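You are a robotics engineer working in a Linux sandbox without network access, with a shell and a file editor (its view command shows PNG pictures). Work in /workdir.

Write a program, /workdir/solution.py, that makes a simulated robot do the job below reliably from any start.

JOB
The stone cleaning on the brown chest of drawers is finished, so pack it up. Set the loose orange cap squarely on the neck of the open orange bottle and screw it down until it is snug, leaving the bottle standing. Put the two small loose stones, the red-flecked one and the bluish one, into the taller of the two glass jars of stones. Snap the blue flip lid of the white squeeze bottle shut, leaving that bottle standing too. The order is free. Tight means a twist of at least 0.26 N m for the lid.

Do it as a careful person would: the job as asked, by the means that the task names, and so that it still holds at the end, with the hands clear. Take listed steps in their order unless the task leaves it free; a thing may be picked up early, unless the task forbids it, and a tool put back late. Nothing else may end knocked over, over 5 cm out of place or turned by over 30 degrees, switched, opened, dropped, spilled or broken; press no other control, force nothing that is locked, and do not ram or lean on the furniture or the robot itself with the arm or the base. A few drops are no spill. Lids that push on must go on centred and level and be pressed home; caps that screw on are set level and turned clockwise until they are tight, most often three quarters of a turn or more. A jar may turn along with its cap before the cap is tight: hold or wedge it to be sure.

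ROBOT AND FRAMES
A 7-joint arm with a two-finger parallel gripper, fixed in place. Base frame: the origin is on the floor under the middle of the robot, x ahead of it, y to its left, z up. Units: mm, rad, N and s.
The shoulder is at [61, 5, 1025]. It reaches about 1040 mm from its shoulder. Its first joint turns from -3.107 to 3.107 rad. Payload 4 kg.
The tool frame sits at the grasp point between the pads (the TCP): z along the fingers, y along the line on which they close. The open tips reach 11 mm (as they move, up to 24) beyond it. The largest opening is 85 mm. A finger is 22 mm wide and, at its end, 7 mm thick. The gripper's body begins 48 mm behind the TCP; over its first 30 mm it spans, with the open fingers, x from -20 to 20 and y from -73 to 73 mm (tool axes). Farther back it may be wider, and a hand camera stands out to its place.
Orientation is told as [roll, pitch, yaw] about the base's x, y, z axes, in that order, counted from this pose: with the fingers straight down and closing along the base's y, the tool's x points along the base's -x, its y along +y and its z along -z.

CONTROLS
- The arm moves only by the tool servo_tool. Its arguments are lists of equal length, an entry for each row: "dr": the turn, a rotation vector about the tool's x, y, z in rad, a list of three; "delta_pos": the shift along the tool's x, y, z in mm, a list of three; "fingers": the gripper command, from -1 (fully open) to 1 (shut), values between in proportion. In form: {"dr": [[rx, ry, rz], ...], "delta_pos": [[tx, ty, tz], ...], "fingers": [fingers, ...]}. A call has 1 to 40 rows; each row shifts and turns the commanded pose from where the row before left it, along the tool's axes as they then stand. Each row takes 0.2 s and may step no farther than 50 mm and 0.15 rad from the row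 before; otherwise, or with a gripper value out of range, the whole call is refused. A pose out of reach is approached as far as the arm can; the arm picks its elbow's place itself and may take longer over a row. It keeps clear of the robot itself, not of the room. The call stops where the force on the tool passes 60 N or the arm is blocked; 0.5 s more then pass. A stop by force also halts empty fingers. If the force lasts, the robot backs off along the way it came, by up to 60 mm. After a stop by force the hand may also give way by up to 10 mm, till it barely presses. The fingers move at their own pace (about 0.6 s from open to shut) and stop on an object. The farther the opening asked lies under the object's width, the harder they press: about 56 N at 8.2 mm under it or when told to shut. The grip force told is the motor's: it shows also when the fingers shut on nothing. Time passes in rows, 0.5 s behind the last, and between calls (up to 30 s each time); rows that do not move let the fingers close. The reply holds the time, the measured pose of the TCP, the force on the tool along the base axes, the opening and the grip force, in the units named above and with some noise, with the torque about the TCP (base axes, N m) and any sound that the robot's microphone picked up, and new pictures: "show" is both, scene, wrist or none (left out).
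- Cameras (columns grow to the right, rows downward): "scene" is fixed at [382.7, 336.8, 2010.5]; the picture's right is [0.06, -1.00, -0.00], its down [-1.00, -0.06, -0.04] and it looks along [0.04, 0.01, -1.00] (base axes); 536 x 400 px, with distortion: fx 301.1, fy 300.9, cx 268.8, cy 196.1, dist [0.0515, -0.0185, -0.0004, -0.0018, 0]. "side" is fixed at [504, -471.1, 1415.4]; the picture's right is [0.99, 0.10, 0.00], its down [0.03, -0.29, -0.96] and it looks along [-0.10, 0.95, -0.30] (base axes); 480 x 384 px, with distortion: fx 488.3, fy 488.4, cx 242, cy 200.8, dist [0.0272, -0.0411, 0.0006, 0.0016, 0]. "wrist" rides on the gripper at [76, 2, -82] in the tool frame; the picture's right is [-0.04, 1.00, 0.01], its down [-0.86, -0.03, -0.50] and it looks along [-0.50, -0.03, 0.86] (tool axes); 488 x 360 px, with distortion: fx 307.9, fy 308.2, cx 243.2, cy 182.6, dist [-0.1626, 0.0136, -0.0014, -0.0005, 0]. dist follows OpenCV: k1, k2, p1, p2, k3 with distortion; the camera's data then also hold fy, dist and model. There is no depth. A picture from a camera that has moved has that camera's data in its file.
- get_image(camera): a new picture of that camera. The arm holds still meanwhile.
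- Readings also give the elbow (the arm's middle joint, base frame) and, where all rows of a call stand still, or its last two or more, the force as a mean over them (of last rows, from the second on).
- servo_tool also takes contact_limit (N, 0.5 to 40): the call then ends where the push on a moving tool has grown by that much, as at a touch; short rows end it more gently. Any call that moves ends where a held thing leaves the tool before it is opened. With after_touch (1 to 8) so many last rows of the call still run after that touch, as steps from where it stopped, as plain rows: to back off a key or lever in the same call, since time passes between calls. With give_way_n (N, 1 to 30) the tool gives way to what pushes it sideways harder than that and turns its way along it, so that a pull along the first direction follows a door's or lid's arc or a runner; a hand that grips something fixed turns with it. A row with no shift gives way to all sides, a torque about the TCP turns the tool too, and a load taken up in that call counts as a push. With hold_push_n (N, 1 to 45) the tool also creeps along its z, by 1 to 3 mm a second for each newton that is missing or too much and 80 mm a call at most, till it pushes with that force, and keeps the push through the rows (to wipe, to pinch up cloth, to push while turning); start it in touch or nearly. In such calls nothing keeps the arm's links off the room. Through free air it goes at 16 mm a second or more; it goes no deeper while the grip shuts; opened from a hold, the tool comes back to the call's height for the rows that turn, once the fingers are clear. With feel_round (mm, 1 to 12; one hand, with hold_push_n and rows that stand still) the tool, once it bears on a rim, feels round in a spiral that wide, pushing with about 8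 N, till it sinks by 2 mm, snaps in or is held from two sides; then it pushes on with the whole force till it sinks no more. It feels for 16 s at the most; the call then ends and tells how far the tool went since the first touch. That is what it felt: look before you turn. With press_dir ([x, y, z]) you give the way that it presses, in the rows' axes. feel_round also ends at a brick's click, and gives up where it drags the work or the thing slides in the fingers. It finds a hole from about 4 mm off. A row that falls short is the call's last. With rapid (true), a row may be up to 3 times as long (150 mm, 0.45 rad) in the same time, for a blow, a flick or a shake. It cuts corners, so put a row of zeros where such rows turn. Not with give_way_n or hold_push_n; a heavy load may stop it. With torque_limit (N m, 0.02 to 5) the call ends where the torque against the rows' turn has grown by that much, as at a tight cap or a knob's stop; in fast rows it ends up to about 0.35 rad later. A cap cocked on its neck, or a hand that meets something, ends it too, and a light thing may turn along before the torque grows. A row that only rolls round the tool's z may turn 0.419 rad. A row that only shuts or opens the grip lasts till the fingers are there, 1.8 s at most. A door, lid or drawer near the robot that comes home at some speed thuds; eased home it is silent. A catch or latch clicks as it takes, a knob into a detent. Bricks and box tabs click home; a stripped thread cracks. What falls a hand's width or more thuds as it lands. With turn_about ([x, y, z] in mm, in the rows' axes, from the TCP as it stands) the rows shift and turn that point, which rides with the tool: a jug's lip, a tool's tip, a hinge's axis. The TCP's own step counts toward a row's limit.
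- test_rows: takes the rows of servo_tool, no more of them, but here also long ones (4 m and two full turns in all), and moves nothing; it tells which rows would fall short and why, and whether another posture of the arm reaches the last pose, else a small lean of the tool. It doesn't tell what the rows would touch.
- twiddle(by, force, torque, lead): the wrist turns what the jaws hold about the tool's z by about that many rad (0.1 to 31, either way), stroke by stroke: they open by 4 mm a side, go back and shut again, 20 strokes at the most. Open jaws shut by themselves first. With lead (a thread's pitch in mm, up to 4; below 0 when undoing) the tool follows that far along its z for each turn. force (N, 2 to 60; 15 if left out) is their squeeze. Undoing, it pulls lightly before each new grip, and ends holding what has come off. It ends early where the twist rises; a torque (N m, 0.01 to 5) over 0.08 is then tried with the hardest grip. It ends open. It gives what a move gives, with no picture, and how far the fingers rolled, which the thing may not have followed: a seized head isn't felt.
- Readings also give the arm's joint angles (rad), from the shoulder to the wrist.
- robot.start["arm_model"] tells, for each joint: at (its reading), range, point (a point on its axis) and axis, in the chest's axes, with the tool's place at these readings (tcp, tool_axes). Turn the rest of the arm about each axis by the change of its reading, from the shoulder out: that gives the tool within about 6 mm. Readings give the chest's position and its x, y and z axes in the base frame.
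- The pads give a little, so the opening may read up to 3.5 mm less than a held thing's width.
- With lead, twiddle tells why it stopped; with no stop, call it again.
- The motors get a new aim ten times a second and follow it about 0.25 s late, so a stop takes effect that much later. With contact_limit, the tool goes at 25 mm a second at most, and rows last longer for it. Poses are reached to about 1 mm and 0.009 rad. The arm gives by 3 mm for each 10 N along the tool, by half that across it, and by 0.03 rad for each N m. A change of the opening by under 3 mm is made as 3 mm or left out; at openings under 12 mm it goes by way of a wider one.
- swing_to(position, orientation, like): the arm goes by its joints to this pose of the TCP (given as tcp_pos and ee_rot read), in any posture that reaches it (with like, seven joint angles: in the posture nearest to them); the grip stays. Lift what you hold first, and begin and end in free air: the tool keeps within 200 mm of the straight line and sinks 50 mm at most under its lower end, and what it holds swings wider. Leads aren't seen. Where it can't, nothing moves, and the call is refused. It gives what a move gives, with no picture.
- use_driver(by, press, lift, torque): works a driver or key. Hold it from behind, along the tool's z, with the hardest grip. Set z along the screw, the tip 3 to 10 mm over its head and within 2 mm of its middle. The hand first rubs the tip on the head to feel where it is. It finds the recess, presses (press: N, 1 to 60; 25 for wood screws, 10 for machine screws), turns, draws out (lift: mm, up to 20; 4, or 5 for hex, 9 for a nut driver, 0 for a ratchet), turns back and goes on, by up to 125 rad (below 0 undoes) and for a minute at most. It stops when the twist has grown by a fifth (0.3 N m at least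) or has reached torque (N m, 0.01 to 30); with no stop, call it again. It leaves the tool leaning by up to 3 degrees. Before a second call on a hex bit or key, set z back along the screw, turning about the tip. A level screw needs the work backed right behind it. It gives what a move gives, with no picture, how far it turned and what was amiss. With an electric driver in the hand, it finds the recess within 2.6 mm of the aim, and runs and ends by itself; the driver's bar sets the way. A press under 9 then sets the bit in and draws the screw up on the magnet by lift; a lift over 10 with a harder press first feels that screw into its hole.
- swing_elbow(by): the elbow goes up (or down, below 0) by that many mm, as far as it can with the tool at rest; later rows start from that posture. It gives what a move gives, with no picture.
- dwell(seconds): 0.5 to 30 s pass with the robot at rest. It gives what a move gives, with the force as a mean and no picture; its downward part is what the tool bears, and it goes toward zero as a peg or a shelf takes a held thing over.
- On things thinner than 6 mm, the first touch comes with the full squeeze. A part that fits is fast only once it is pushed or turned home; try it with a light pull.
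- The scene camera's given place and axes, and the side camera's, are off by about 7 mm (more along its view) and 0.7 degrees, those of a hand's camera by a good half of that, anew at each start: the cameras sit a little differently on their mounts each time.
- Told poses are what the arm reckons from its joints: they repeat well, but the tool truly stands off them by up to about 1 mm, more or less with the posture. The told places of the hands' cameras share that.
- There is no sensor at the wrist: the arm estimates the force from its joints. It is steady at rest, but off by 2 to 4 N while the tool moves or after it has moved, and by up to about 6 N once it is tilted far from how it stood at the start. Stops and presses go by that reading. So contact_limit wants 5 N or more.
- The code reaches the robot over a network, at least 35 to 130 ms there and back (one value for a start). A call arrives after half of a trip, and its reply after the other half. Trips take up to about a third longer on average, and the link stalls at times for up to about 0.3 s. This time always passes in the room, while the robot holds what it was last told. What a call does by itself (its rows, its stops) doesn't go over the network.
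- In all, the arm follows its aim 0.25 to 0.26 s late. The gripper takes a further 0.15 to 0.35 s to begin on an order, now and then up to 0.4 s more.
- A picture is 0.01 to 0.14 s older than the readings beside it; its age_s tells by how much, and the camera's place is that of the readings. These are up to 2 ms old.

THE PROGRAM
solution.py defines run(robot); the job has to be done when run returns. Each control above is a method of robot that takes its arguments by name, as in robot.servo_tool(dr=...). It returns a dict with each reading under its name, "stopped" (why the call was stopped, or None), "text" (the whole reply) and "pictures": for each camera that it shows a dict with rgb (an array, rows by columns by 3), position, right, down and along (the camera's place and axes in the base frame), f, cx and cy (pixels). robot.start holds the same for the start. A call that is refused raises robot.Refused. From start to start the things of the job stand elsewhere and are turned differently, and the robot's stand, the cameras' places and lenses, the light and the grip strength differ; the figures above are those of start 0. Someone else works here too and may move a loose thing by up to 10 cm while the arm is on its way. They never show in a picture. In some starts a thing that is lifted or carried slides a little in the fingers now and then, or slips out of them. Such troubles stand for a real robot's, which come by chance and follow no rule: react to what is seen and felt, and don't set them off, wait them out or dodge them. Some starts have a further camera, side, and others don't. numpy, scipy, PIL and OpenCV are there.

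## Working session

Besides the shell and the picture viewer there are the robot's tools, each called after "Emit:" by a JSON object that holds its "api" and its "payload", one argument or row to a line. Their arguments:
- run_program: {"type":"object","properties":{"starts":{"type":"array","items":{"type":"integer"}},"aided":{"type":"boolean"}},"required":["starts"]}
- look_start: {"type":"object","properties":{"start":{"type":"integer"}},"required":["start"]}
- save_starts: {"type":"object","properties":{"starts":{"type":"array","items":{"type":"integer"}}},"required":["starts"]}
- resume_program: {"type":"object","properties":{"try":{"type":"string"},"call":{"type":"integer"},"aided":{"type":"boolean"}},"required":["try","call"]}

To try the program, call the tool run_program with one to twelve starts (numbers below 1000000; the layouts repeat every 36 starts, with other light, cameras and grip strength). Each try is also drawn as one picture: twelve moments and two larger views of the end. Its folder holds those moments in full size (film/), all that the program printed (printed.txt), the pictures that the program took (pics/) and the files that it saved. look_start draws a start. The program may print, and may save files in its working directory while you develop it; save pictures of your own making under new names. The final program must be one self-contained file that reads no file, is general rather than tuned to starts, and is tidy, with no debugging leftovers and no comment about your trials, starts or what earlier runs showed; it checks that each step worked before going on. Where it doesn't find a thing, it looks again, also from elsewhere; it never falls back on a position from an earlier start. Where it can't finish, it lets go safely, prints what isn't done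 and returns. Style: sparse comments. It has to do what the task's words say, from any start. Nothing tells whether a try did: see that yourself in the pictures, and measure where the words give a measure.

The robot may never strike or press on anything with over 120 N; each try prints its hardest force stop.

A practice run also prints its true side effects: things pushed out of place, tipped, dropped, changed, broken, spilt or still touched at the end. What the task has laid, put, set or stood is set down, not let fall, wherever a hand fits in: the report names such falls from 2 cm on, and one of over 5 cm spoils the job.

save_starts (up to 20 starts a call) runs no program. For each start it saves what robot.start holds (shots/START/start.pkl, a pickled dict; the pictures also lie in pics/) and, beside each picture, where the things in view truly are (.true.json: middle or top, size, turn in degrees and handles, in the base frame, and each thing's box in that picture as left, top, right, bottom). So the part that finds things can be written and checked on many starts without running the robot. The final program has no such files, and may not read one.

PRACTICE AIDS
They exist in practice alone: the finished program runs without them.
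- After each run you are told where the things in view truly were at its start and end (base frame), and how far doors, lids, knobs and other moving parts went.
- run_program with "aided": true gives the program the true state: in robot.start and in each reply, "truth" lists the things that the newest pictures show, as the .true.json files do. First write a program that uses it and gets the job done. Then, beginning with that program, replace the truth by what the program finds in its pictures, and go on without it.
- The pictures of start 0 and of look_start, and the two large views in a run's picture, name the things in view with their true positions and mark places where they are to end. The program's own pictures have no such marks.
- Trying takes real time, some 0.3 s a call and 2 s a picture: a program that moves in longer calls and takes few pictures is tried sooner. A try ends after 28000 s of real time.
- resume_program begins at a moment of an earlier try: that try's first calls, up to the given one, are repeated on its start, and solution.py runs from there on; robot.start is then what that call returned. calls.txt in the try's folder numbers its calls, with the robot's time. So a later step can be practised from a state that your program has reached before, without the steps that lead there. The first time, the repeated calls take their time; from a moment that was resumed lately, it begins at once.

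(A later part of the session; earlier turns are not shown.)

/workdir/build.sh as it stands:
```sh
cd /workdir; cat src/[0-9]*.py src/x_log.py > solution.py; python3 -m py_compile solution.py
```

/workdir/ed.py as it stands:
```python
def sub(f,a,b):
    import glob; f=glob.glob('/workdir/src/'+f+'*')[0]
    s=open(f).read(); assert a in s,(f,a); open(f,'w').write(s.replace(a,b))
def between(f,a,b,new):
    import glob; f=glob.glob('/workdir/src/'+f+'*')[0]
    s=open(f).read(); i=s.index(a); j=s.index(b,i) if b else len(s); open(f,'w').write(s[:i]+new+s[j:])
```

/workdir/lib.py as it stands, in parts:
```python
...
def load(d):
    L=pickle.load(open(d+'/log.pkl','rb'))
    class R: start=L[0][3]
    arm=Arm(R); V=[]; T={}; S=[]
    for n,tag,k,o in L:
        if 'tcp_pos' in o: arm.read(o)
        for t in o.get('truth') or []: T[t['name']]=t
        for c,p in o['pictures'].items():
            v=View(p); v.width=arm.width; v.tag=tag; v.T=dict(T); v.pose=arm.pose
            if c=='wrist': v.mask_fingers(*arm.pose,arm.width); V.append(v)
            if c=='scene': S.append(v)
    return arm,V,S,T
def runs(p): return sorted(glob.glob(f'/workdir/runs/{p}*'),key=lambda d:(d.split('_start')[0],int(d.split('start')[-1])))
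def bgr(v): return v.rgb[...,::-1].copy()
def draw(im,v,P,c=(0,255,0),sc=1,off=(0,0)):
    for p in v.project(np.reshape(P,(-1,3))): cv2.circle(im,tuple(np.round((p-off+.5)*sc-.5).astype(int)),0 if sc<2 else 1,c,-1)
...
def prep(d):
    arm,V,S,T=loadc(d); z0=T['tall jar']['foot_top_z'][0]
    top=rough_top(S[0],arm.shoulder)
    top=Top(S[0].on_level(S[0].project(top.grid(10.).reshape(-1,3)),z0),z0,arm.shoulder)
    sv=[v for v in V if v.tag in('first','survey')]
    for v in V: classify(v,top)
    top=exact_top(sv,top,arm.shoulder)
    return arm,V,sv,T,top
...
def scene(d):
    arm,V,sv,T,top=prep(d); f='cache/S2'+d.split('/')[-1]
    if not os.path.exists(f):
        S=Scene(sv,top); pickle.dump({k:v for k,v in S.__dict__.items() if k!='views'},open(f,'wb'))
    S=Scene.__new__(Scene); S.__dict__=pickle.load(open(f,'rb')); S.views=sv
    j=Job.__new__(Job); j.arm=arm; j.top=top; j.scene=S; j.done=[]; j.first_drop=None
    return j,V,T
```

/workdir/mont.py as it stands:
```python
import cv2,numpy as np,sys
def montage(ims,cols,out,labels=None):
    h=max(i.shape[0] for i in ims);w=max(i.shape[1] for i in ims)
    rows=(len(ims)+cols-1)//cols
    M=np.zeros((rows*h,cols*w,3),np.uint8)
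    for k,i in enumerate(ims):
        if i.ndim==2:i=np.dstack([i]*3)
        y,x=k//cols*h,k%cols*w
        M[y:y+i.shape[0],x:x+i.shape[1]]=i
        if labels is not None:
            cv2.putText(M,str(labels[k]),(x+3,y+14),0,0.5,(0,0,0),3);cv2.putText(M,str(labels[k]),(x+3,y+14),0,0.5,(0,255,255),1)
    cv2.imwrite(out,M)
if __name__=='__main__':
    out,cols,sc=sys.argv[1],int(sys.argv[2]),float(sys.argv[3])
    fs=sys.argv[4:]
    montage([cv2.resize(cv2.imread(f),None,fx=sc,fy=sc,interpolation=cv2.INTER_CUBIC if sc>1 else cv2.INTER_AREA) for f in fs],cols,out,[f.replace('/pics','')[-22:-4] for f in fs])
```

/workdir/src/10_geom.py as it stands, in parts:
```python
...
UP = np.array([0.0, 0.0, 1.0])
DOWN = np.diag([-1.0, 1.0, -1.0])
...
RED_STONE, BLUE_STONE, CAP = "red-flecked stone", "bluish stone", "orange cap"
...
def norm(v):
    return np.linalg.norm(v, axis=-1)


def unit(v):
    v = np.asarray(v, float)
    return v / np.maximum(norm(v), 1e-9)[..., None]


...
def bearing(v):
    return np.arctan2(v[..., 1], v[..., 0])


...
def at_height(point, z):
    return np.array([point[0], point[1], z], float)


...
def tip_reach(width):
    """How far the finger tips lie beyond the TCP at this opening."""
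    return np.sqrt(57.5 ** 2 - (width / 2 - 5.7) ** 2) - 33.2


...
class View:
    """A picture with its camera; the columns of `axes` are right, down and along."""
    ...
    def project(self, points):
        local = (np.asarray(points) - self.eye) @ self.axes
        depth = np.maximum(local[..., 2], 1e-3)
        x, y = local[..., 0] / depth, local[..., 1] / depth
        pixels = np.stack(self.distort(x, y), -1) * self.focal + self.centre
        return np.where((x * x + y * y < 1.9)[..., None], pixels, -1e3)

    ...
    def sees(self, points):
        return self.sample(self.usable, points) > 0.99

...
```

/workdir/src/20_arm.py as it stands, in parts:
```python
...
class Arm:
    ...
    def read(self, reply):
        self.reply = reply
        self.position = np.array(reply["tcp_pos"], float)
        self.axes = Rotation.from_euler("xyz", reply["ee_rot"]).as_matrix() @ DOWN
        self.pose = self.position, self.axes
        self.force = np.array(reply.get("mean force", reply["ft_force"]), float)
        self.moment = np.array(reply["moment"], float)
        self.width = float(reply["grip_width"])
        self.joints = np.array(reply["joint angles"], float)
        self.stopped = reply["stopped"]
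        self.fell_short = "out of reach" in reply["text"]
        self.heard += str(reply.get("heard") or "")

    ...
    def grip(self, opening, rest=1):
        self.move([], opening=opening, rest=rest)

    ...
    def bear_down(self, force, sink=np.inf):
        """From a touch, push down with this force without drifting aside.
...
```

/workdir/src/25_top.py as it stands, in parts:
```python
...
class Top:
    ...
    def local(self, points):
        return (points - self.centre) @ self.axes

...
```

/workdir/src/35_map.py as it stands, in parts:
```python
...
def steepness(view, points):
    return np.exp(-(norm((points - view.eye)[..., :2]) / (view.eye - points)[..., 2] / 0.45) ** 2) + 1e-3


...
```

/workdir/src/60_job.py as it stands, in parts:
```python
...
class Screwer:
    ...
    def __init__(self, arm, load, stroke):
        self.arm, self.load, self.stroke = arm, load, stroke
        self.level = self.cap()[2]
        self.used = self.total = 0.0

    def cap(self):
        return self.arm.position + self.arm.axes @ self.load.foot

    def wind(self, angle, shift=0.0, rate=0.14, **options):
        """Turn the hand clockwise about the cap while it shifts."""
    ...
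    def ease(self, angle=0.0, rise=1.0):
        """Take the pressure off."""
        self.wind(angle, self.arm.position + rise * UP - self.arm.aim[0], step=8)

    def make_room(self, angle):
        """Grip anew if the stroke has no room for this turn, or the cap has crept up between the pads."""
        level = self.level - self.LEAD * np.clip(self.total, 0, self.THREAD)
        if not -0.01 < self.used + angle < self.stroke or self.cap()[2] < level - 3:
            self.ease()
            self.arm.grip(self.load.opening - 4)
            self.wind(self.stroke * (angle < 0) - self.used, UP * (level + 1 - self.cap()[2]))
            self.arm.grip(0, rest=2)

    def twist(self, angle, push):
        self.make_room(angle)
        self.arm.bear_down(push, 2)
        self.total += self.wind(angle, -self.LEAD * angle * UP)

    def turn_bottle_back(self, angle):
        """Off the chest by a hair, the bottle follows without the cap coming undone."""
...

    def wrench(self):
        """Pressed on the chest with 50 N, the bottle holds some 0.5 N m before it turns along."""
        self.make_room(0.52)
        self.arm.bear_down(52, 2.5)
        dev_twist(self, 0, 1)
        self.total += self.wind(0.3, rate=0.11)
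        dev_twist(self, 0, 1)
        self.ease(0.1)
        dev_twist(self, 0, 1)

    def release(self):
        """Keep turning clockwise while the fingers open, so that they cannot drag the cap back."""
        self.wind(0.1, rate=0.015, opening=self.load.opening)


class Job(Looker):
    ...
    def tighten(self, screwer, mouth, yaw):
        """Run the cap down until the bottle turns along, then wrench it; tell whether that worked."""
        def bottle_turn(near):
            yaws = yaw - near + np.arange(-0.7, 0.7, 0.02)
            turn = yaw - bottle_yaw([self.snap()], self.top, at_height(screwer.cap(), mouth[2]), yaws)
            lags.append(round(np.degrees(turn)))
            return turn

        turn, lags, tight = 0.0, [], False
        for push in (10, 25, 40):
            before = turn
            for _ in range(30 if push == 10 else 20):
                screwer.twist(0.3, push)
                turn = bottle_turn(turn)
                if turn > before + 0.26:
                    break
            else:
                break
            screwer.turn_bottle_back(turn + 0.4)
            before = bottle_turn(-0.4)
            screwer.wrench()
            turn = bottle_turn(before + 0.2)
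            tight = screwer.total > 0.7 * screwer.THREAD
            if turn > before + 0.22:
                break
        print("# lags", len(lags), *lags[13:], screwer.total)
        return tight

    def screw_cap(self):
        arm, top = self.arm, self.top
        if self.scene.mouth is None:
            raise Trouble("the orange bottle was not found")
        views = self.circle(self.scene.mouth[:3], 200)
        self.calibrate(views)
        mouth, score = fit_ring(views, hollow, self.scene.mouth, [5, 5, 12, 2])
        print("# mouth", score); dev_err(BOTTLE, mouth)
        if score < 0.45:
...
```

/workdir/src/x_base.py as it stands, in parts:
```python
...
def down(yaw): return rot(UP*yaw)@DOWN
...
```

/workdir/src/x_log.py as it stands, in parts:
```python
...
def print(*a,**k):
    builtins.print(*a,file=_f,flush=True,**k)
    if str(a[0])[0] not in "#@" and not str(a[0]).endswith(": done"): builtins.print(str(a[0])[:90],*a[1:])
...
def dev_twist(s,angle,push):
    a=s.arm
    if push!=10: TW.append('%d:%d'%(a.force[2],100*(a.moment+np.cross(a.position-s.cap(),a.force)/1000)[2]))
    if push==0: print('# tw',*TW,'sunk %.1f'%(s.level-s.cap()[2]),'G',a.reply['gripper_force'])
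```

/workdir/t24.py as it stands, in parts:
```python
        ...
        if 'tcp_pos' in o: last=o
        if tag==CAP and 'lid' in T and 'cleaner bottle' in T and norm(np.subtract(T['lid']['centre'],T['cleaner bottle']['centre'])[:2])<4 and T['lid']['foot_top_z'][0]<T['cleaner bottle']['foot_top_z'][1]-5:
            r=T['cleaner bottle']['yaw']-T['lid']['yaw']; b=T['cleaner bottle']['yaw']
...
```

```bash
cd /workdir && cat > t29.py <<'E'
from lib import *
ims=[]
for d in sys.argv[1:]:
    L=pickle.load(open('runs/'+d+'/log.pkl','rb')); S=[]; r0=None; tot=0; on=False
    for n,tag,k,o in L:
        T={t['name']:t for t in o.get('truth') or []}
        if 'tcp_pos' not in o or tag!=CAP: continue
        A=Rotation.from_euler('xyz',o['ee_rot']).as_matrix()@DOWN; p=np.array(o['tcp_pos'])
        if o['pictures'] and 'lid' in T and 'cleaner bottle' in T and norm(np.subtract(T['lid']['centre'],T['cleaner bottle']['centre'])[:2])<4 and T['lid']['foot_top_z'][0]<T['cleaner bottle']['foot_top_z'][1]-5:
            c,b=T['lid'],T['cleaner bottle']; r=b['yaw']-c['yaw']
            if r0 is None: r0=r+-17; z0=p[2]
            tot+=(r-r0+180)%360-180; r0=r
            tip=p[2]+tip_reach(o['grip_width'])*A[2,2]-11*abs(A[2,0])
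            S.append('%d:z%.1f,g%.0f,t%d/%d'%(tot,p[2]-z0,tip-c['foot_top_z'][0],c['tilt'],b['tilt'])); im=o['pictures']['wrist']['rgb']
            if len(S) in(14,16): ims.append(im)
    ims.append(im)
    print(d[-9:],*S[::4][:3],*S[12:],c['foot_top_z'],b['foot_top_z'],c['size'],b['size'])
montage([cv2.resize(i[120:320,160:330,::-1],None,fx=1.5,fy=1.5,interpolation=2) for i in ims],6,'v/a.png')
E
python3 t29.py 020_start1 019_start1 019_start3610 020_start3614
```

```text
20_start1 17:z0.0,g6,t0/0 86:z-0.9,g6,t0/0 155:z-1.2,g6,t0/0 224:z-1.7,g6,t0/0 241:z-1.8,g7,t0/0 251:z-2.3,g6,t0/0 254:z-2.2,g6,t0/0 254:z-2.0,g7,t0/0 258:z-13.3,g-5,t0/0 [968.0, 991.0] [754.0, 988.0] [37.0, 37.0, 23.0] [94.0, 58.0, 234.0]
19_start1 17:z0.0,g6,t0/0 86:z-0.6,g7,t0/0 155:z-1.4,g7,t0/0 223:z-1.8,g7,t0/0 241:z-2.1,g7,t0/0 254:z-2.1,g7,t0/0 257:z-2.5,g7,t0/0 257:z-2.4,g7,t0/0 267:z-2.9,g7,t0/0 269:z-3.2,g6,t0/0 269:z-2.9,g7,t0/0 270:z-14.6,g-5,t0/0 [968.0, 991.0] [754.0, 987.0] [37.0, 37.0, 23.0] [94.0, 58.0, 234.0]
start3610 17:z0.0,g6,t0/0 86:z-0.5,g6,t0/0 153:z-1.5,g6,t0/0 222:z-2.3,g6,t0/0 239:z-2.3,g6,t0/0 256:z-2.5,g6,t0/0 267:z-2.6,g5,t0/0 267:z-2.4,g6,t1/0 269:z-2.9,g5,t0/0 271:z-3.0,g5,t0/0 271:z-2.5,g6,t1/1 271:z-2.7,g5,t1/1 271:z-3.6,g4,t0/0 [964.0, 986.0] [749.0, 983.0] [37.0, 37.0, 23.0] [94.0, 58.0, 234.0]
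start3614 17:z0.0,g6,t0/0 85:z-0.6,g6,t0/0 154:z0.5,g7,t1/0 223:z0.0,g8,t1/1 240:z-0.3,g7,t0/0 255:z-1.5,g6,t0/0 269:z-1.6,g6,t0/0 269:z-1.7,g6,t0/0 269:z-1.7,g6,t0/0 269:z-1.8,g6,t1/1 [955.0, 978.0] [742.0, 975.0] [37.0, 37.0, 22.0] [93.0, 58.0, 232.0]
```

View /workdir/v/a.png

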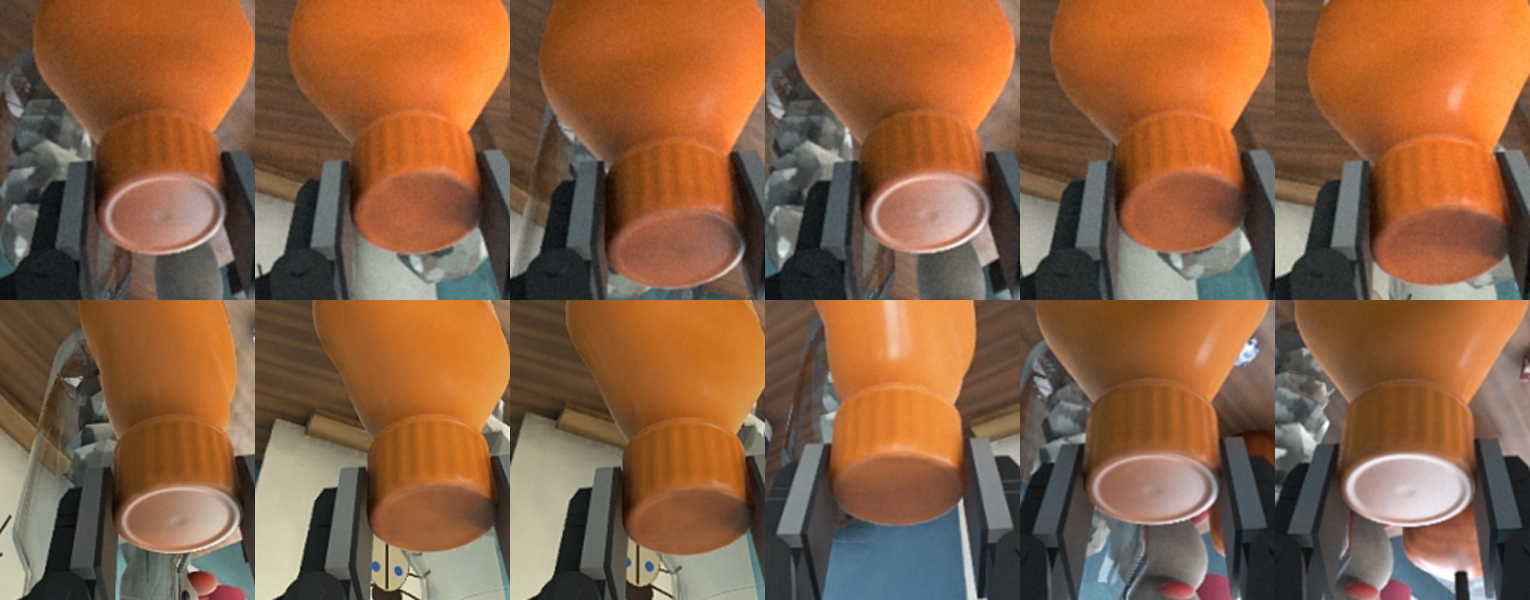

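```bash
cd /workdir && python3 - <<'E'
from lib import *
for d in ('020_start1','019_start1','018_start1','020_start3619','020_start3600'):
    L=pickle.load(open('runs/'+d+'/log.pkl','rb')); S=[]; z0=None
    for n,tag,k,o in L:
        if 'tcp_pos' not in o or tag!=CAP: continue
        if o['ft_force'][2]<13: z0=o['tcp_pos'][2]
        else: S.append('%s%d:%.1f'%('T' if np.abs(k['dr']).sum()>.1 else '',o['ft_force'][2],z0-o['tcp_pos'][2])+'(w%.1f,G%d)'%(o['grip_width'],o['gripper_force']))
    print(d,*S[-9:])
E
```

```text
020_start1 15:0.0(w37.2,G36) 21:0.0(w37.2,G36) 27:0.0(w37.2,G37) 32:0.0(w37.2,G36) 39:0.1(w37.2,G37) 31:9.3(w37.2,G36) T28:11.3(w37.2,G36)
019_start1 20:0.8(w37.2,G37) 17:0.0(w37.2,G36) 24:0.0(w37.2,G37) 30:0.1(w37.2,G36) 36:0.1(w37.2,G37) 35:5.7(w37.2,G36) T26:11.7(w37.2,G37) 26:11.6(w37.2,G36) 13:11.6(w37.2,G36)
018_start1 41:0.0(w36.7,G36) 42:0.0(w36.7,G37) 46:0.0(w36.7,G37) 49:0.0(w36.7,G37) 51:-0.1(w36.7,G36) 54:0.0(w36.7,G36) 41:0.2(w36.7,G36) 29:0.2(w36.7,G37) 16:0.2(w36.7,G36)
020_start3619 13:0.0(w40.3,G34) 16:0.1(w40.6,G35) 23:0.0(w40.6,G34) 30:0.5(w40.6,G35) 37:0.5(w40.3,G34) 44:0.5(w40.3,G34) 48:0.6(w40.3,G35) 51:0.7(w40.6,G34) T49:1.2(w40.6,G34)
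020_start3600 19:0.0(w41.5,G80) 26:0.0(w41.5,G79) 33:0.0(w41.2,G79) 41:0.1(w41.2,G79) 46:0.1(w41.2,G79) 52:0.1(w41.2,G79) T48:0.7(w41.2,G79)
```

```bash
cd /workdir && python3 - <<'E'
from ed import *
sub('60','''        self.used = self.total = 0.0
''','''        self.used = self.total = 0.0
        self.hardest = 52.0
''')
between('60','    def make_room','    def twist','''    def crept(self):
        """How far the hand has slid down the cap."""
        return self.level - self.LEAD * np.clip(self.total, 0, self.THREAD) - self.cap()[2]

    def make_room(self, angle):
        """Grip anew if the stroke has no room for this turn, or the hand has slid down."""
        if not -0.01 < self.used + angle < self.stroke or self.crept() > 2:
            self.ease()
            self.arm.grip(self.load.opening - 4)
            self.wind(self.stroke * (angle < 0) - self.used, UP * (self.crept() + 3))
            self.arm.grip(0, rest=2)

''')
between('60','    def wrench','    def release','''    def wrench(self):
        """One hard stroke; tell whether the pads held. Pressed with 50 N, the bottle resists some 0.5 N m."""
        self.make_room(0.52)
        self.arm.bear_down(self.hardest, 2.5)
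        dev_twist(self, 0, 1)
        if self.crept() < 3:
            self.total += self.wind(0.3, rate=0.11)
        held = self.crept() < 3 and not self.arm.stopped
        if not held:
            self.hardest = max(26, 0.85 * self.hardest if self.arm.stopped else 0.95 * self.arm.force[2])
        dev_twist(self, 0, 1)
        self.ease(0.1)
        return held

''')
between('60','        turn, lags, tight = 0.0','    def screw_cap','''        turn, lags = 0.0, []
        while turn < 0.26:
            if screwer.total > 2 * screwer.THREAD or screwer.strokes > 45:
                return False
            screwer.twist(0.3, 10)
            turn = bottle_turn(turn)
        for _ in range(18):
            if turn > -0.2:
                screwer.turn_bottle_back(turn + 0.4)
                turn = bottle_turn(-0.4)
            before, held = turn, screwer.wrench()
            turn = bottle_turn(before + 0.2)
            if held and turn > before + 0.22:
                break
        print("# lags", len(lags), *lags[13:], screwer.total)
        return screwer.total > 0.7 * screwer.THREAD

''')
sub('60','''        while turn < 0.26:
            if screwer.total > 2 * screwer.THREAD or screwer.strokes > 45:
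                return False
            screwer.twist(0.3, 10)
            turn = bottle_turn(turn)
''','''        for _ in range(32):
            screwer.twist(0.3, 10)
            turn = bottle_turn(turn)
            if turn > 0.26:
                break
        else:
            return False
''')
E
sh build.sh; cat > t30.py <<'E'
from lib import *
ims=[]
for s in ('010_start4','011_start9','010_start15','010_start13','011_start6','011_start12'):
    j,V,T=scene('/workdir/runs/'+s); p=np.array(T['sodalite stone']['centre']); top=j.top
    v=max([v for v in V if v.sees(p) and v.tag in('survey','first')],key=lambda v:steepness(v,p))
    c=v.project(p).astype(int); im=cv2.copyMakeBorder(bgr(v),150,150,150,150,0)[c[1]:c[1]+300,c[0]:c[0]+300]; ims.append(cv2.resize(im,None,fx=1.3,fy=1.3))
    print(s[4:],'z',int(top.z),'wall',(top.half[1]-top.local(p)[1]).round(),'rob',(top.local(j.arm.shoulder)-top.local(p))[:2].round(),*['%s %s %s y%d'%(n[:6],(top.local(np.array(t['centre']))-top.local(p))[:2].round(),t['size'],t['yaw']-np.degrees(bearing(top.along))) for n,t in T.items() if 'size' in t and 'stone' not in n and norm((t['centre']-p)[:2])<230])
montage(ims,3,'v/a.png')
E
python3 t30.py | sed 's/\.0//g; s/\.//g; s/  */ /g'
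```

```text
start4 z 862 wall 242 rob [ 603 -406] cleane [ -58 -124] [107, 66, 266] y251 tall j [104 34] [124, 121, 252] y-73 wooden [-207 -42] [134, 134, 207] y-79 sock r [-155 110] [128, 96, 262] y-27
start9 z 767 wall 230 rob [ 425 -355] cleane [ 86 -112] [94, 58, 235] y65 tall j [104 37] [110, 107, 223] y259 wooden [-96 -11] [104, 104, 177] y257 sock r [-44 102] [118, 81, 246] y-38
start15 z 873 wall 28 rob [ 254 -695] tall j [ 80 -182] [125, 122, 254] y262 mounte [220 -18] [284, 82, 315] y-5 sock r [ -91 -113] [142, 90, 256] y-67
start13 z 752 wall 73 rob [ 6 -513] tall j [ 74 -109] [110, 107, 223] y-88 sock r [-107 -13] [125, 88, 245] y-76
start6 z 763 wall 216 rob [-189 -418] tall j [141 51] [111, 108, 224] y-94 sock r [-9 87] [113, 86, 263] y-40 wooden [-59 -75] [104, 104, 193] y-132
start12 z 764 wall 255 rob [-400 -402] cleane [ 76 -67] [96, 59, 238] y-91 tall j [-73 94] [111, 109, 225] y-105 short [156 41] [96, 94, 163] y-122 mounte [ 69 200] [253, 70, 306] y1
```

View /workdir/v/a.png

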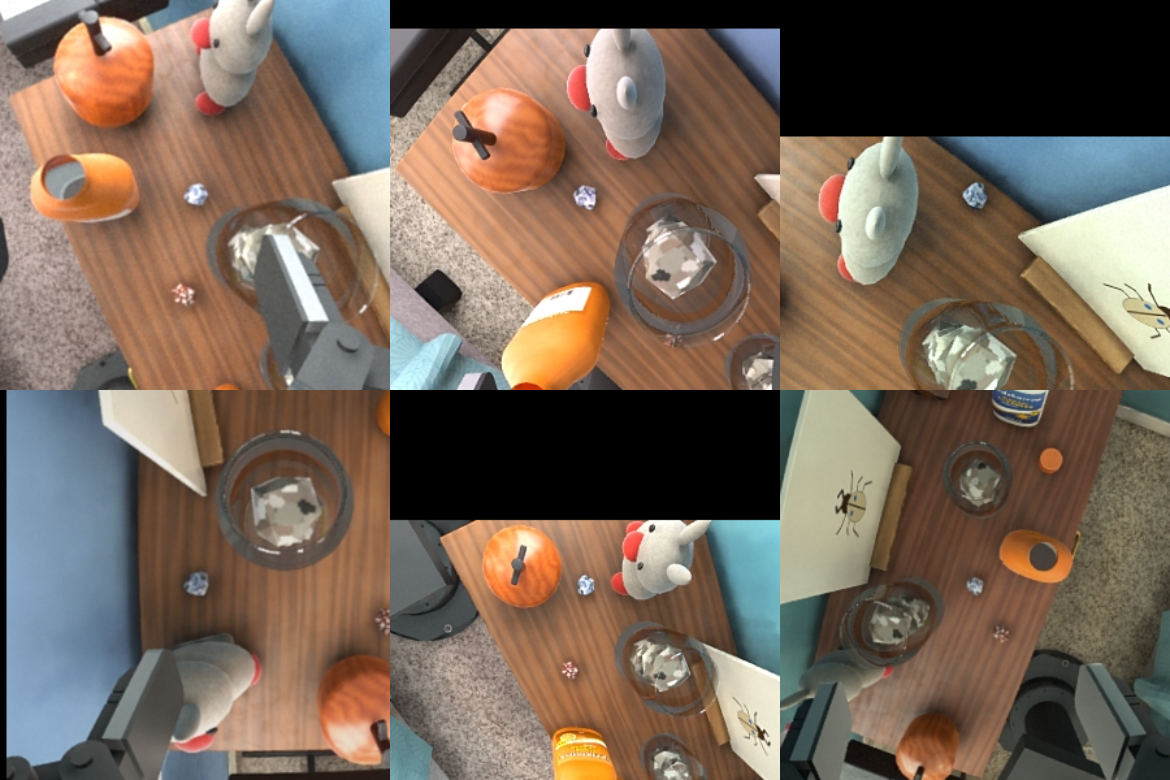

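```bash
cd /workdir
cat > t31.py <<'E'
from lib import *
ims=[]
for s in range(20):
    f=glob.glob(f'shots/{s}/**/*side*.true.json',recursive=True)
    if not f: continue
    import json; T=json.load(open(f[0])); T=T if isinstance(T,list) else T.get('things',T)
    u=[t for t in T if t['name']=='wooden urn']
    if not u: continue
    u=u[0]; v=View(pickle.load(open(f'shots/{s}/start.pkl','rb'))['pictures']['side']); c=v.project(np.array(u['centre'])).astype(int)
    if c[0]<40 or c[0]>v.size[0]-40: continue
    r=u['size'][0]/2; f0=at_height(u['centre'],u['foot_top_z'][0]); side=unit(np.cross(f0-v.eye,UP))
    im=cv2.resize(cv2.copyMakeBorder(bgr(v),70,70,50,50,0)[c[1]:c[1]+140,c[0]:c[0]+100],None,fx=2.5,fy=2.5,interpolation=2)
    draw(im,v,[f0+UP*z+side*r*k for z in range(0,221,20) for k in(-1,0,1)],(0,255,0),2.5,c-[50,70]); ims.append(im); print(s,u['size'],f0[2],end='; ')
montage(ims[:6],6,'v/a.png')
print([ (int(t['size'][0]),round(t['size'][2]/t['foot_top_z'][0],3)) for t in [load(d)[3]['wooden urn'] for d in runs('010')]])
print([ round(t['size'][2]/t['foot_top_z'][0],3) for t in [load(d)[3]['sock rabbit'] for d in runs('011')]])
E
python3 t31.py
```

```text
1 [109.0, 109.0, 175.0] 754.0; 3 [106.0, 106.0, 181.0] 755.0; 10 [102.0, 102.0, 182.0] 749.0; 11 [106.0, 106.0, 193.0] 772.0; 13 [109.0, 109.0, 175.0] 752.0; 14 [107.0, 107.0, 181.0] 742.0; 17 [107.0, 107.0, 192.0] 773.0; 18 [101.0, 101.0, 173.0] 738.0; [(109, 0.232), (128, 0.248), (106, 0.24), (134, 0.24), (107, 0.24), (109, 0.234), (106, 0.25), (109, 0.233), (130, 0.229), (119, 0.241), (101, 0.234), (121, 0.228)]
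[0.322, 0.329, 0.345, 0.321, 0.327, 0.315, 0.299, 0.327, 0.336, 0.304, 0.326, 0.293]
```

View /workdir/v/a.png

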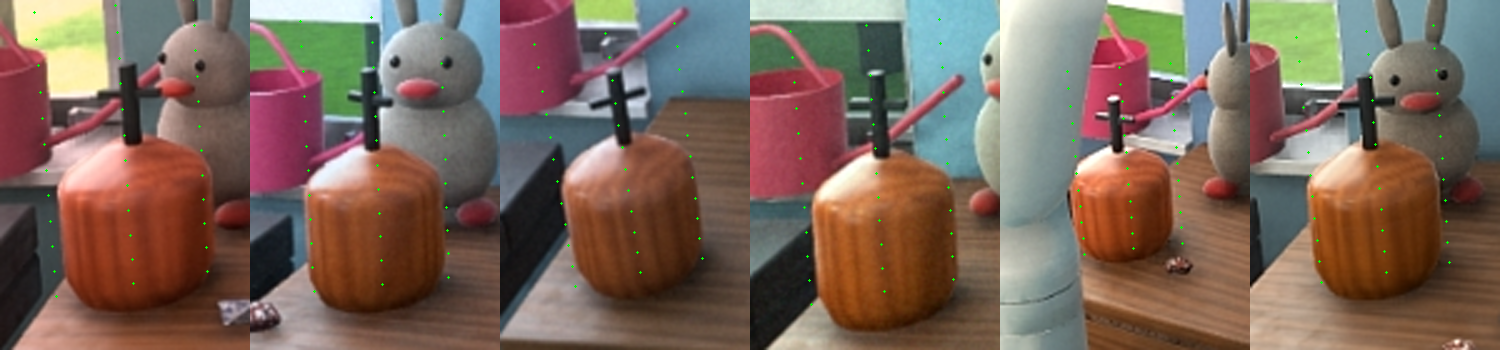

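```bash
cd /workdir && wc -l src/*.py && cat src/10_geom.py src/20_arm.py
```

```text
  171 src/10_geom.py
  133 src/20_arm.py
   70 src/25_top.py
   31 src/27_room.py
   81 src/30_calib.py
   44 src/35_map.py
  230 src/40_find.py
   55 src/45_scene.py
  128 src/50_move.py
  567 src/60_job.py
   22 src/e1.py
   23 src/e2.py
   22 src/e3.py
   19 src/e4.py
   37 src/e5.py
   71 src/e6.py
   10 src/e7.py
   22 src/e8.py
   14 src/e9.py
   70 src/x_base.py
   65 src/x_log.py
 1885 total
"""Cap the orange bottle, put the two loose stones into the tall jar and snap the flip lid shut."""
import collections
import functools
import itertools

import cv2
import numpy as np
from scipy import ndimage, optimize
from scipy.spatial.transform import Rotation

UP = np.array([0.0, 0.0, 1.0])
DOWN = np.diag([-1.0, 1.0, -1.0])
OPEN = 85.0
MAST = np.array([-68.0, 177.0])  # the post on the robot's own base
JAR_HEIGHTS = 4.13, 3.45  # of the tall and the short jar, in radii
RED_STONE, BLUE_STONE, CAP = "red-flecked stone", "bluish stone", "orange cap"
JAR, BOTTLE, LID = "tall jar", "orange bottle", "flip lid"


class Trouble(Exception):
    """A step did not work; it may be tried again."""


# ---------------------------------------------------------------- geometry

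def norm(v):
    return np.linalg.norm(v, axis=-1)


def unit(v):
    v = np.asarray(v, float)
    return v / np.maximum(norm(v), 1e-9)[..., None]


def rot(vector):
    return cv2.Rodrigues(np.asarray(vector, float))[0]


def rotvec(matrix):
    return Rotation.from_matrix(matrix).as_rotvec()


def wrap(angle):
    return (angle + np.pi) % (2 * np.pi) - np.pi


def heading(angle):
    return np.stack([np.cos(angle), np.sin(angle), np.zeros_like(angle)], -1)


def bearing(v):
    return np.arctan2(v[..., 1], v[..., 0])


def around(count):
    return np.arange(count) * 2 * np.pi / count


def at_height(point, z):
    return np.array([point[0], point[1], z], float)


def tool_axes(yaw, pitch=0.0, roll=0.0):
    """Fingers down, the hand camera towards `yaw`; a positive pitch swings the tips that way."""
    angles = np.stack(np.broadcast_arrays(yaw + np.pi, pitch + np.pi, roll), -1)
    return Rotation.from_euler("ZYX", angles).as_matrix()


def tip_reach(width):
    """How far the finger tips lie beyond the TCP at this opening."""
    return np.sqrt(57.5 ** 2 - (width / 2 - 5.7) ** 2) - 33.2


def finger_boxes(width):
    tip, y = tip_reach(width), width / 2
    boxes = [((-11, 11), (y, y + 7.5), (tip - 38, tip)),
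             ((-19.5, 19.5), (y, y + 16), (tip - 58, tip - 38)),
             ((-14, 14), (y, y + 32), (tip - 66, tip - 44)),
             ((-19.5, 19.5), (0.3 * y, y + 14), (-75, tip - 56)),
             ((-14, 14), (y, 46 + 0.66 * y), (-75, tip - 58)),
             ((-19.5, 19.5), (0, 63 + 0.25 * y), (-95, -60))]
    return boxes + [(xs, (-ys[1], -ys[0]), zs) for xs, ys, zs in boxes]


def box_points(box, step):
    axes = [np.linspace(lo, hi, int(np.ceil((hi - lo) / step)) + 1) for lo, hi in box]
    grid = np.stack(np.meshgrid(*axes, indexing="ij"), -1)
    shell = np.ones(grid.shape[:3], bool)
    shell[1:-1, 1:-1, 1:-1] = False
    return grid[shell]


@functools.cache
def hand_points(width):
    """Points on the surface of the fingers, the hand's fittings and the wrist, in the tool frame."""
    fittings = [((62, 103), (-21, 21), (-112, -70)), ((40, 62), (-15, 15), (-122, -95)),
                ((-57, -38), (-21, 21), (-120, -76)), ((40, 82), (-46, 46), (-162, -133))]
    tube = [heading(around(14)) * (39 if z > -250 else 48) + UP * z for z in range(-85, -370, -25)]
    return np.vstack([box_points(b, 22) for b in finger_boxes(width) + fittings] + tube)


class View:
    """A picture with its camera; the columns of `axes` are right, down and along."""

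    def __init__(self, picture):
        self.rgb = np.ascontiguousarray(picture["rgb"], np.uint8)
        self.told_eye = np.array(picture["position"], float)
        self.told_axes = Rotation.from_matrix(
            np.column_stack([picture["right"], picture["down"], picture["along"]])).as_matrix()
        self.eye, self.axes = self.told_eye, self.told_axes
        self.focal = np.array([picture["f"], picture.get("fy", picture["f"])], float)
        self.centre = np.array([picture["cx"], picture["cy"]], float)
        self.dist = np.array(picture.get("dist", np.zeros(5)), float)
        self.size = np.array(self.rgb.shape[1::-1])
        self.usable = np.ones(self.rgb.shape[:2], bool)

    def correct(self, mount):
        self.eye = self.told_eye + self.told_axes @ mount[:3]
        self.axes = self.told_axes @ rot(mount[3:])

    def distort(self, x, y):
        k1, k2, p1, p2, k3 = self.dist
        r2 = np.minimum(x * x + y * y, 3.0)
        gain = 1 + r2 * (k1 + r2 * (k2 + r2 * k3))
        return (x * gain + 2 * p1 * x * y + p2 * (r2 + 2 * x * x),
                y * gain + 2 * p2 * x * y + p1 * (r2 + 2 * y * y))

    def project(self, points):
        local = (np.asarray(points) - self.eye) @ self.axes
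        depth = np.maximum(local[..., 2], 1e-3)
        x, y = local[..., 0] / depth, local[..., 1] / depth
        pixels = np.stack(self.distort(x, y), -1) * self.focal + self.centre
        return np.where((x * x + y * y < 1.9)[..., None], pixels, -1e3)

    def rays(self, pixels):
        """Directions of these pixels in the camera's own axes."""
        seen = (np.asarray(pixels, float) - self.centre) / self.focal
        flat = seen.copy()
        for _ in range(25):
            flat = np.clip(flat + seen - np.stack(self.distort(flat[..., 0], flat[..., 1]), -1), -2, 2)
        return unit(np.concatenate([flat, np.ones_like(flat[..., :1])], -1))

    def on_level(self, pixels, z):
        rays = self.rays(pixels) @ self.axes.T
        return self.eye + rays * ((z - self.eye[2]) / np.minimum(rays[..., 2:], -1e-3))

    def sample(self, image, points):
        """The image's values where these points show; 0 outside of it."""
        pixels = self.project(points).astype(np.float32)
        grid = pixels.reshape(-1, pixels.shape[-2] if pixels.ndim > 1 else 1, 2)
        values = cv2.remap(np.asarray(image, np.float32), grid, None, cv2.INTER_LINEAR)
        return values.reshape(pixels.shape[:-1] + image.shape[2:])

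    def sees(self, points):
        return self.sample(self.usable, points) > 0.99

    def cover(self, points):
        """Mask of the convex outline of these points."""
        mask = np.zeros(self.rgb.shape[:2], np.uint8)
        pixels = self.project(points)
        pixels = pixels[pixels[:, 0] > -999]
        if len(pixels):
            cv2.fillConvexPoly(mask, cv2.convexHull(np.round(pixels).astype(np.int32)), 1)
        return mask > 0

    def mask_fingers(self, position, axes, width):
        for box in finger_boxes(width):
            grown = [(lo - 5, hi + 5) for lo, hi in box]
            self.usable &= ~self.cover(position + box_points(grown, 10) @ axes.T)


# ---------------------------------------------------------------- the arm

class Arm:
    """Readings, the commanded pose, and a simple elbow-up model of the joints."""

    LOWEST = np.array([-2.2, 0.05, -1, 0.3, -2.0, 0.3, -3.0])
    HIGHEST = np.array([1.5, 2.0, 1, 2.47, 2.0, 1.97, 3.0])

    def __init__(self, robot):
        self.robot = robot
        model = robot.start["arm_model"]
        points = np.array(model["point"])
        self.shoulder = at_height(points[0], points[1][2]) + robot.start["chest position"]
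        self.upper, self.fore = norm(points[3] - points[1]), norm(points[5] - points[3])
        self.hand = norm(np.array(model["tcp"]) - points[5])
        self.heard = ""
        self.read(robot.start)
        self.aim = self.pose
        self.opening = min(self.width, OPEN)
        camera = View(robot.start["pictures"]["wrist"])
        self.camera_at = (camera.eye - self.position) @ self.axes
        self.camera_axes = self.axes.T @ camera.axes

    def read(self, reply):
        self.reply = reply
        self.position = np.array(reply["tcp_pos"], float)
        self.axes = Rotation.from_euler("xyz", reply["ee_rot"]).as_matrix() @ DOWN
        self.pose = self.position, self.axes
        self.force = np.array(reply.get("mean force", reply["ft_force"]), float)
        self.moment = np.array(reply["moment"], float)
        self.width = float(reply["grip_width"])
        self.joints = np.array(reply["joint angles"], float)
        self.stopped = reply["stopped"]
        self.fell_short = "out of reach" in reply["text"]
        self.heard += str(reply.get("heard") or "")

    def posture(self, position, axes):
        """The joint angles for one pose or many."""
        wrist = position - self.hand * axes[..., 2] - self.shoulder
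        a, b = self.upper, self.fore
        span = np.clip(norm(wrist), a - b + 1, a + b - 0.01)
        elbow = np.pi - np.arccos((a * a + b * b - span * span) / (2 * a * b))
        lift = np.arccos(unit(wrist)[..., 2]) - np.arccos((a * a + span * span - b * b) / (2 * a * span))
        out, slope = heading(bearing(wrist)), np.asarray(lift + elbow)[..., None]
        fore, side = out * np.sin(slope) + UP * np.cos(slope), np.cross(UP, out)
        m = np.stack([np.cross(side, fore), side, fore], -2) @ axes
        return np.stack([bearing(wrist), lift, 0 * lift, elbow, -np.arctan2(m[..., 1, 2], m[..., 0, 2]),
                         np.arccos(np.clip(m[..., 2, 2], -1, 1)), np.arctan2(m[..., 2, 1], m[..., 2, 0])], -1)

    def pose_of(self, q):
        upper = rot(UP * q[0]) @ rot([0, q[1], 0])
        fore = upper @ rot([0, q[3], 0])
        axes = fore @ rot(-UP * q[4]) @ rot([0, q[5], 0]) @ rot(UP * (np.pi - q[6]))
        return self.shoulder + self.upper * upper[:, 2] + self.fore * fore[:, 2] + self.hand * axes[:, 2], axes

    def reaches(self, position, axes, spare=0.0):
        q = self.posture(position, axes)
        return np.all((q > self.LOWEST + spare) & (q < self.HIGHEST - spare), -1)

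    def eased(self, position, axes):
        """This pose, with the tool leant just as far as it takes to reach it; or None."""
        leans = np.outer(np.arange(0, 1.2, 0.03), [1, -1]).reshape(-1, 1)
        leant = Rotation.from_rotvec(leans * unit(np.cross(position - self.shoulder, UP))).as_matrix() @ axes
        good = np.flatnonzero(self.reaches(position, leant))
        return (position, leant[good[0]]) if len(good) else None

    def move(self, poses, step=40.0, turn=0.14, opening=None, rest=0, **options):
        """Go through these poses in straight legs; tell whether the last one was reached."""
        if opening is not None:
            self.opening = float(np.clip(opening, 0, OPEN))
        shifts, turns = [], []
        position, axes = self.aim
        for target, target_axes in poses:
            swing = rotvec(axes.T @ target_axes)
            count = int(np.ceil(max(norm(target - position) / step, norm(swing) / turn, 1e-6)))
            for i in range(count):
                shifts.append(((target - position) @ axes @ rot(swing * i / count) / count).tolist())
                turns.append((swing / count).tolist())
            position, axes = target, target_axes
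        shifts += [[0.0] * 3] * rest
        turns += [[0.0] * 3] * rest
        for i in range(0, len(shifts), 40):
            fingers = [1 - 2 * self.opening / OPEN] * len(shifts[i:i + 40])
            self.read(self.robot.servo_tool(dr=turns[i:i + 40], delta_pos=shifts[i:i + 40],
                                            fingers=fingers, **options))
            if self.stopped or self.fell_short:
                self.aim = self.pose
                return False
        self.aim = position, axes
        return True

    def shift(self, offset, **options):
        return self.move([(self.aim[0] + offset, self.aim[1])], **options)

    def grip(self, opening, rest=1):
        self.move([], opening=opening, rest=rest)

    def settle(self):
        """In free air: take the measured pose as the commanded one."""
        self.move([], rest=1)
        self.aim = self.pose

    def bear_down(self, force, sink=np.inf):
        """From a touch, push down with this force without drifting aside.

        It ends early at a click, where the hand has sunk by `sink`, or where the arm would count as blocked."""
        start, self.heard = self.position + 24 * self.axes[:, 2], ""
        for _ in range(24):
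            lack = min(force - self.force[2], 2 * (31 + self.aim[0][2] - self.position[2]))
            drift = self.position + 24 * self.axes[:, 2] - start
            if abs(lack) < 2 or drift[2] < -sink:
                break
            if not self.shift(-at_height(drift, np.clip(0.45 * lack, -9, 4)), step=3) or "click" in self.heard:
                break

    def swing(self, position, axes):
        """Go by the joints into the elbow-up posture; tell whether the arm found a way."""
        try:
            self.read(self.robot.swing_to(position=position.tolist(), like=self.posture(position, axes).tolist(),
                                          orientation=Rotation.from_matrix(axes @ DOWN).as_euler("xyz").tolist()))
        except self.robot.Refused:
            return False
        self.aim = self.pose if self.stopped else (position, axes)
        return not self.stopped

    def camera_poses(self, eyes, target, yaws, nod):
        """The tool's poses that have the camera at `eyes` see `target` by `nod` above the picture's middle."""
        along = unit(target - eyes)
        right = unit(np.cross(along, heading(yaws)))
        axes = np.stack([right, np.cross(along, right), along], -1) @ rot([-nod, 0, 0]) @ self.camera_axes.T
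        return eyes - axes @ self.camera_at, axes
```

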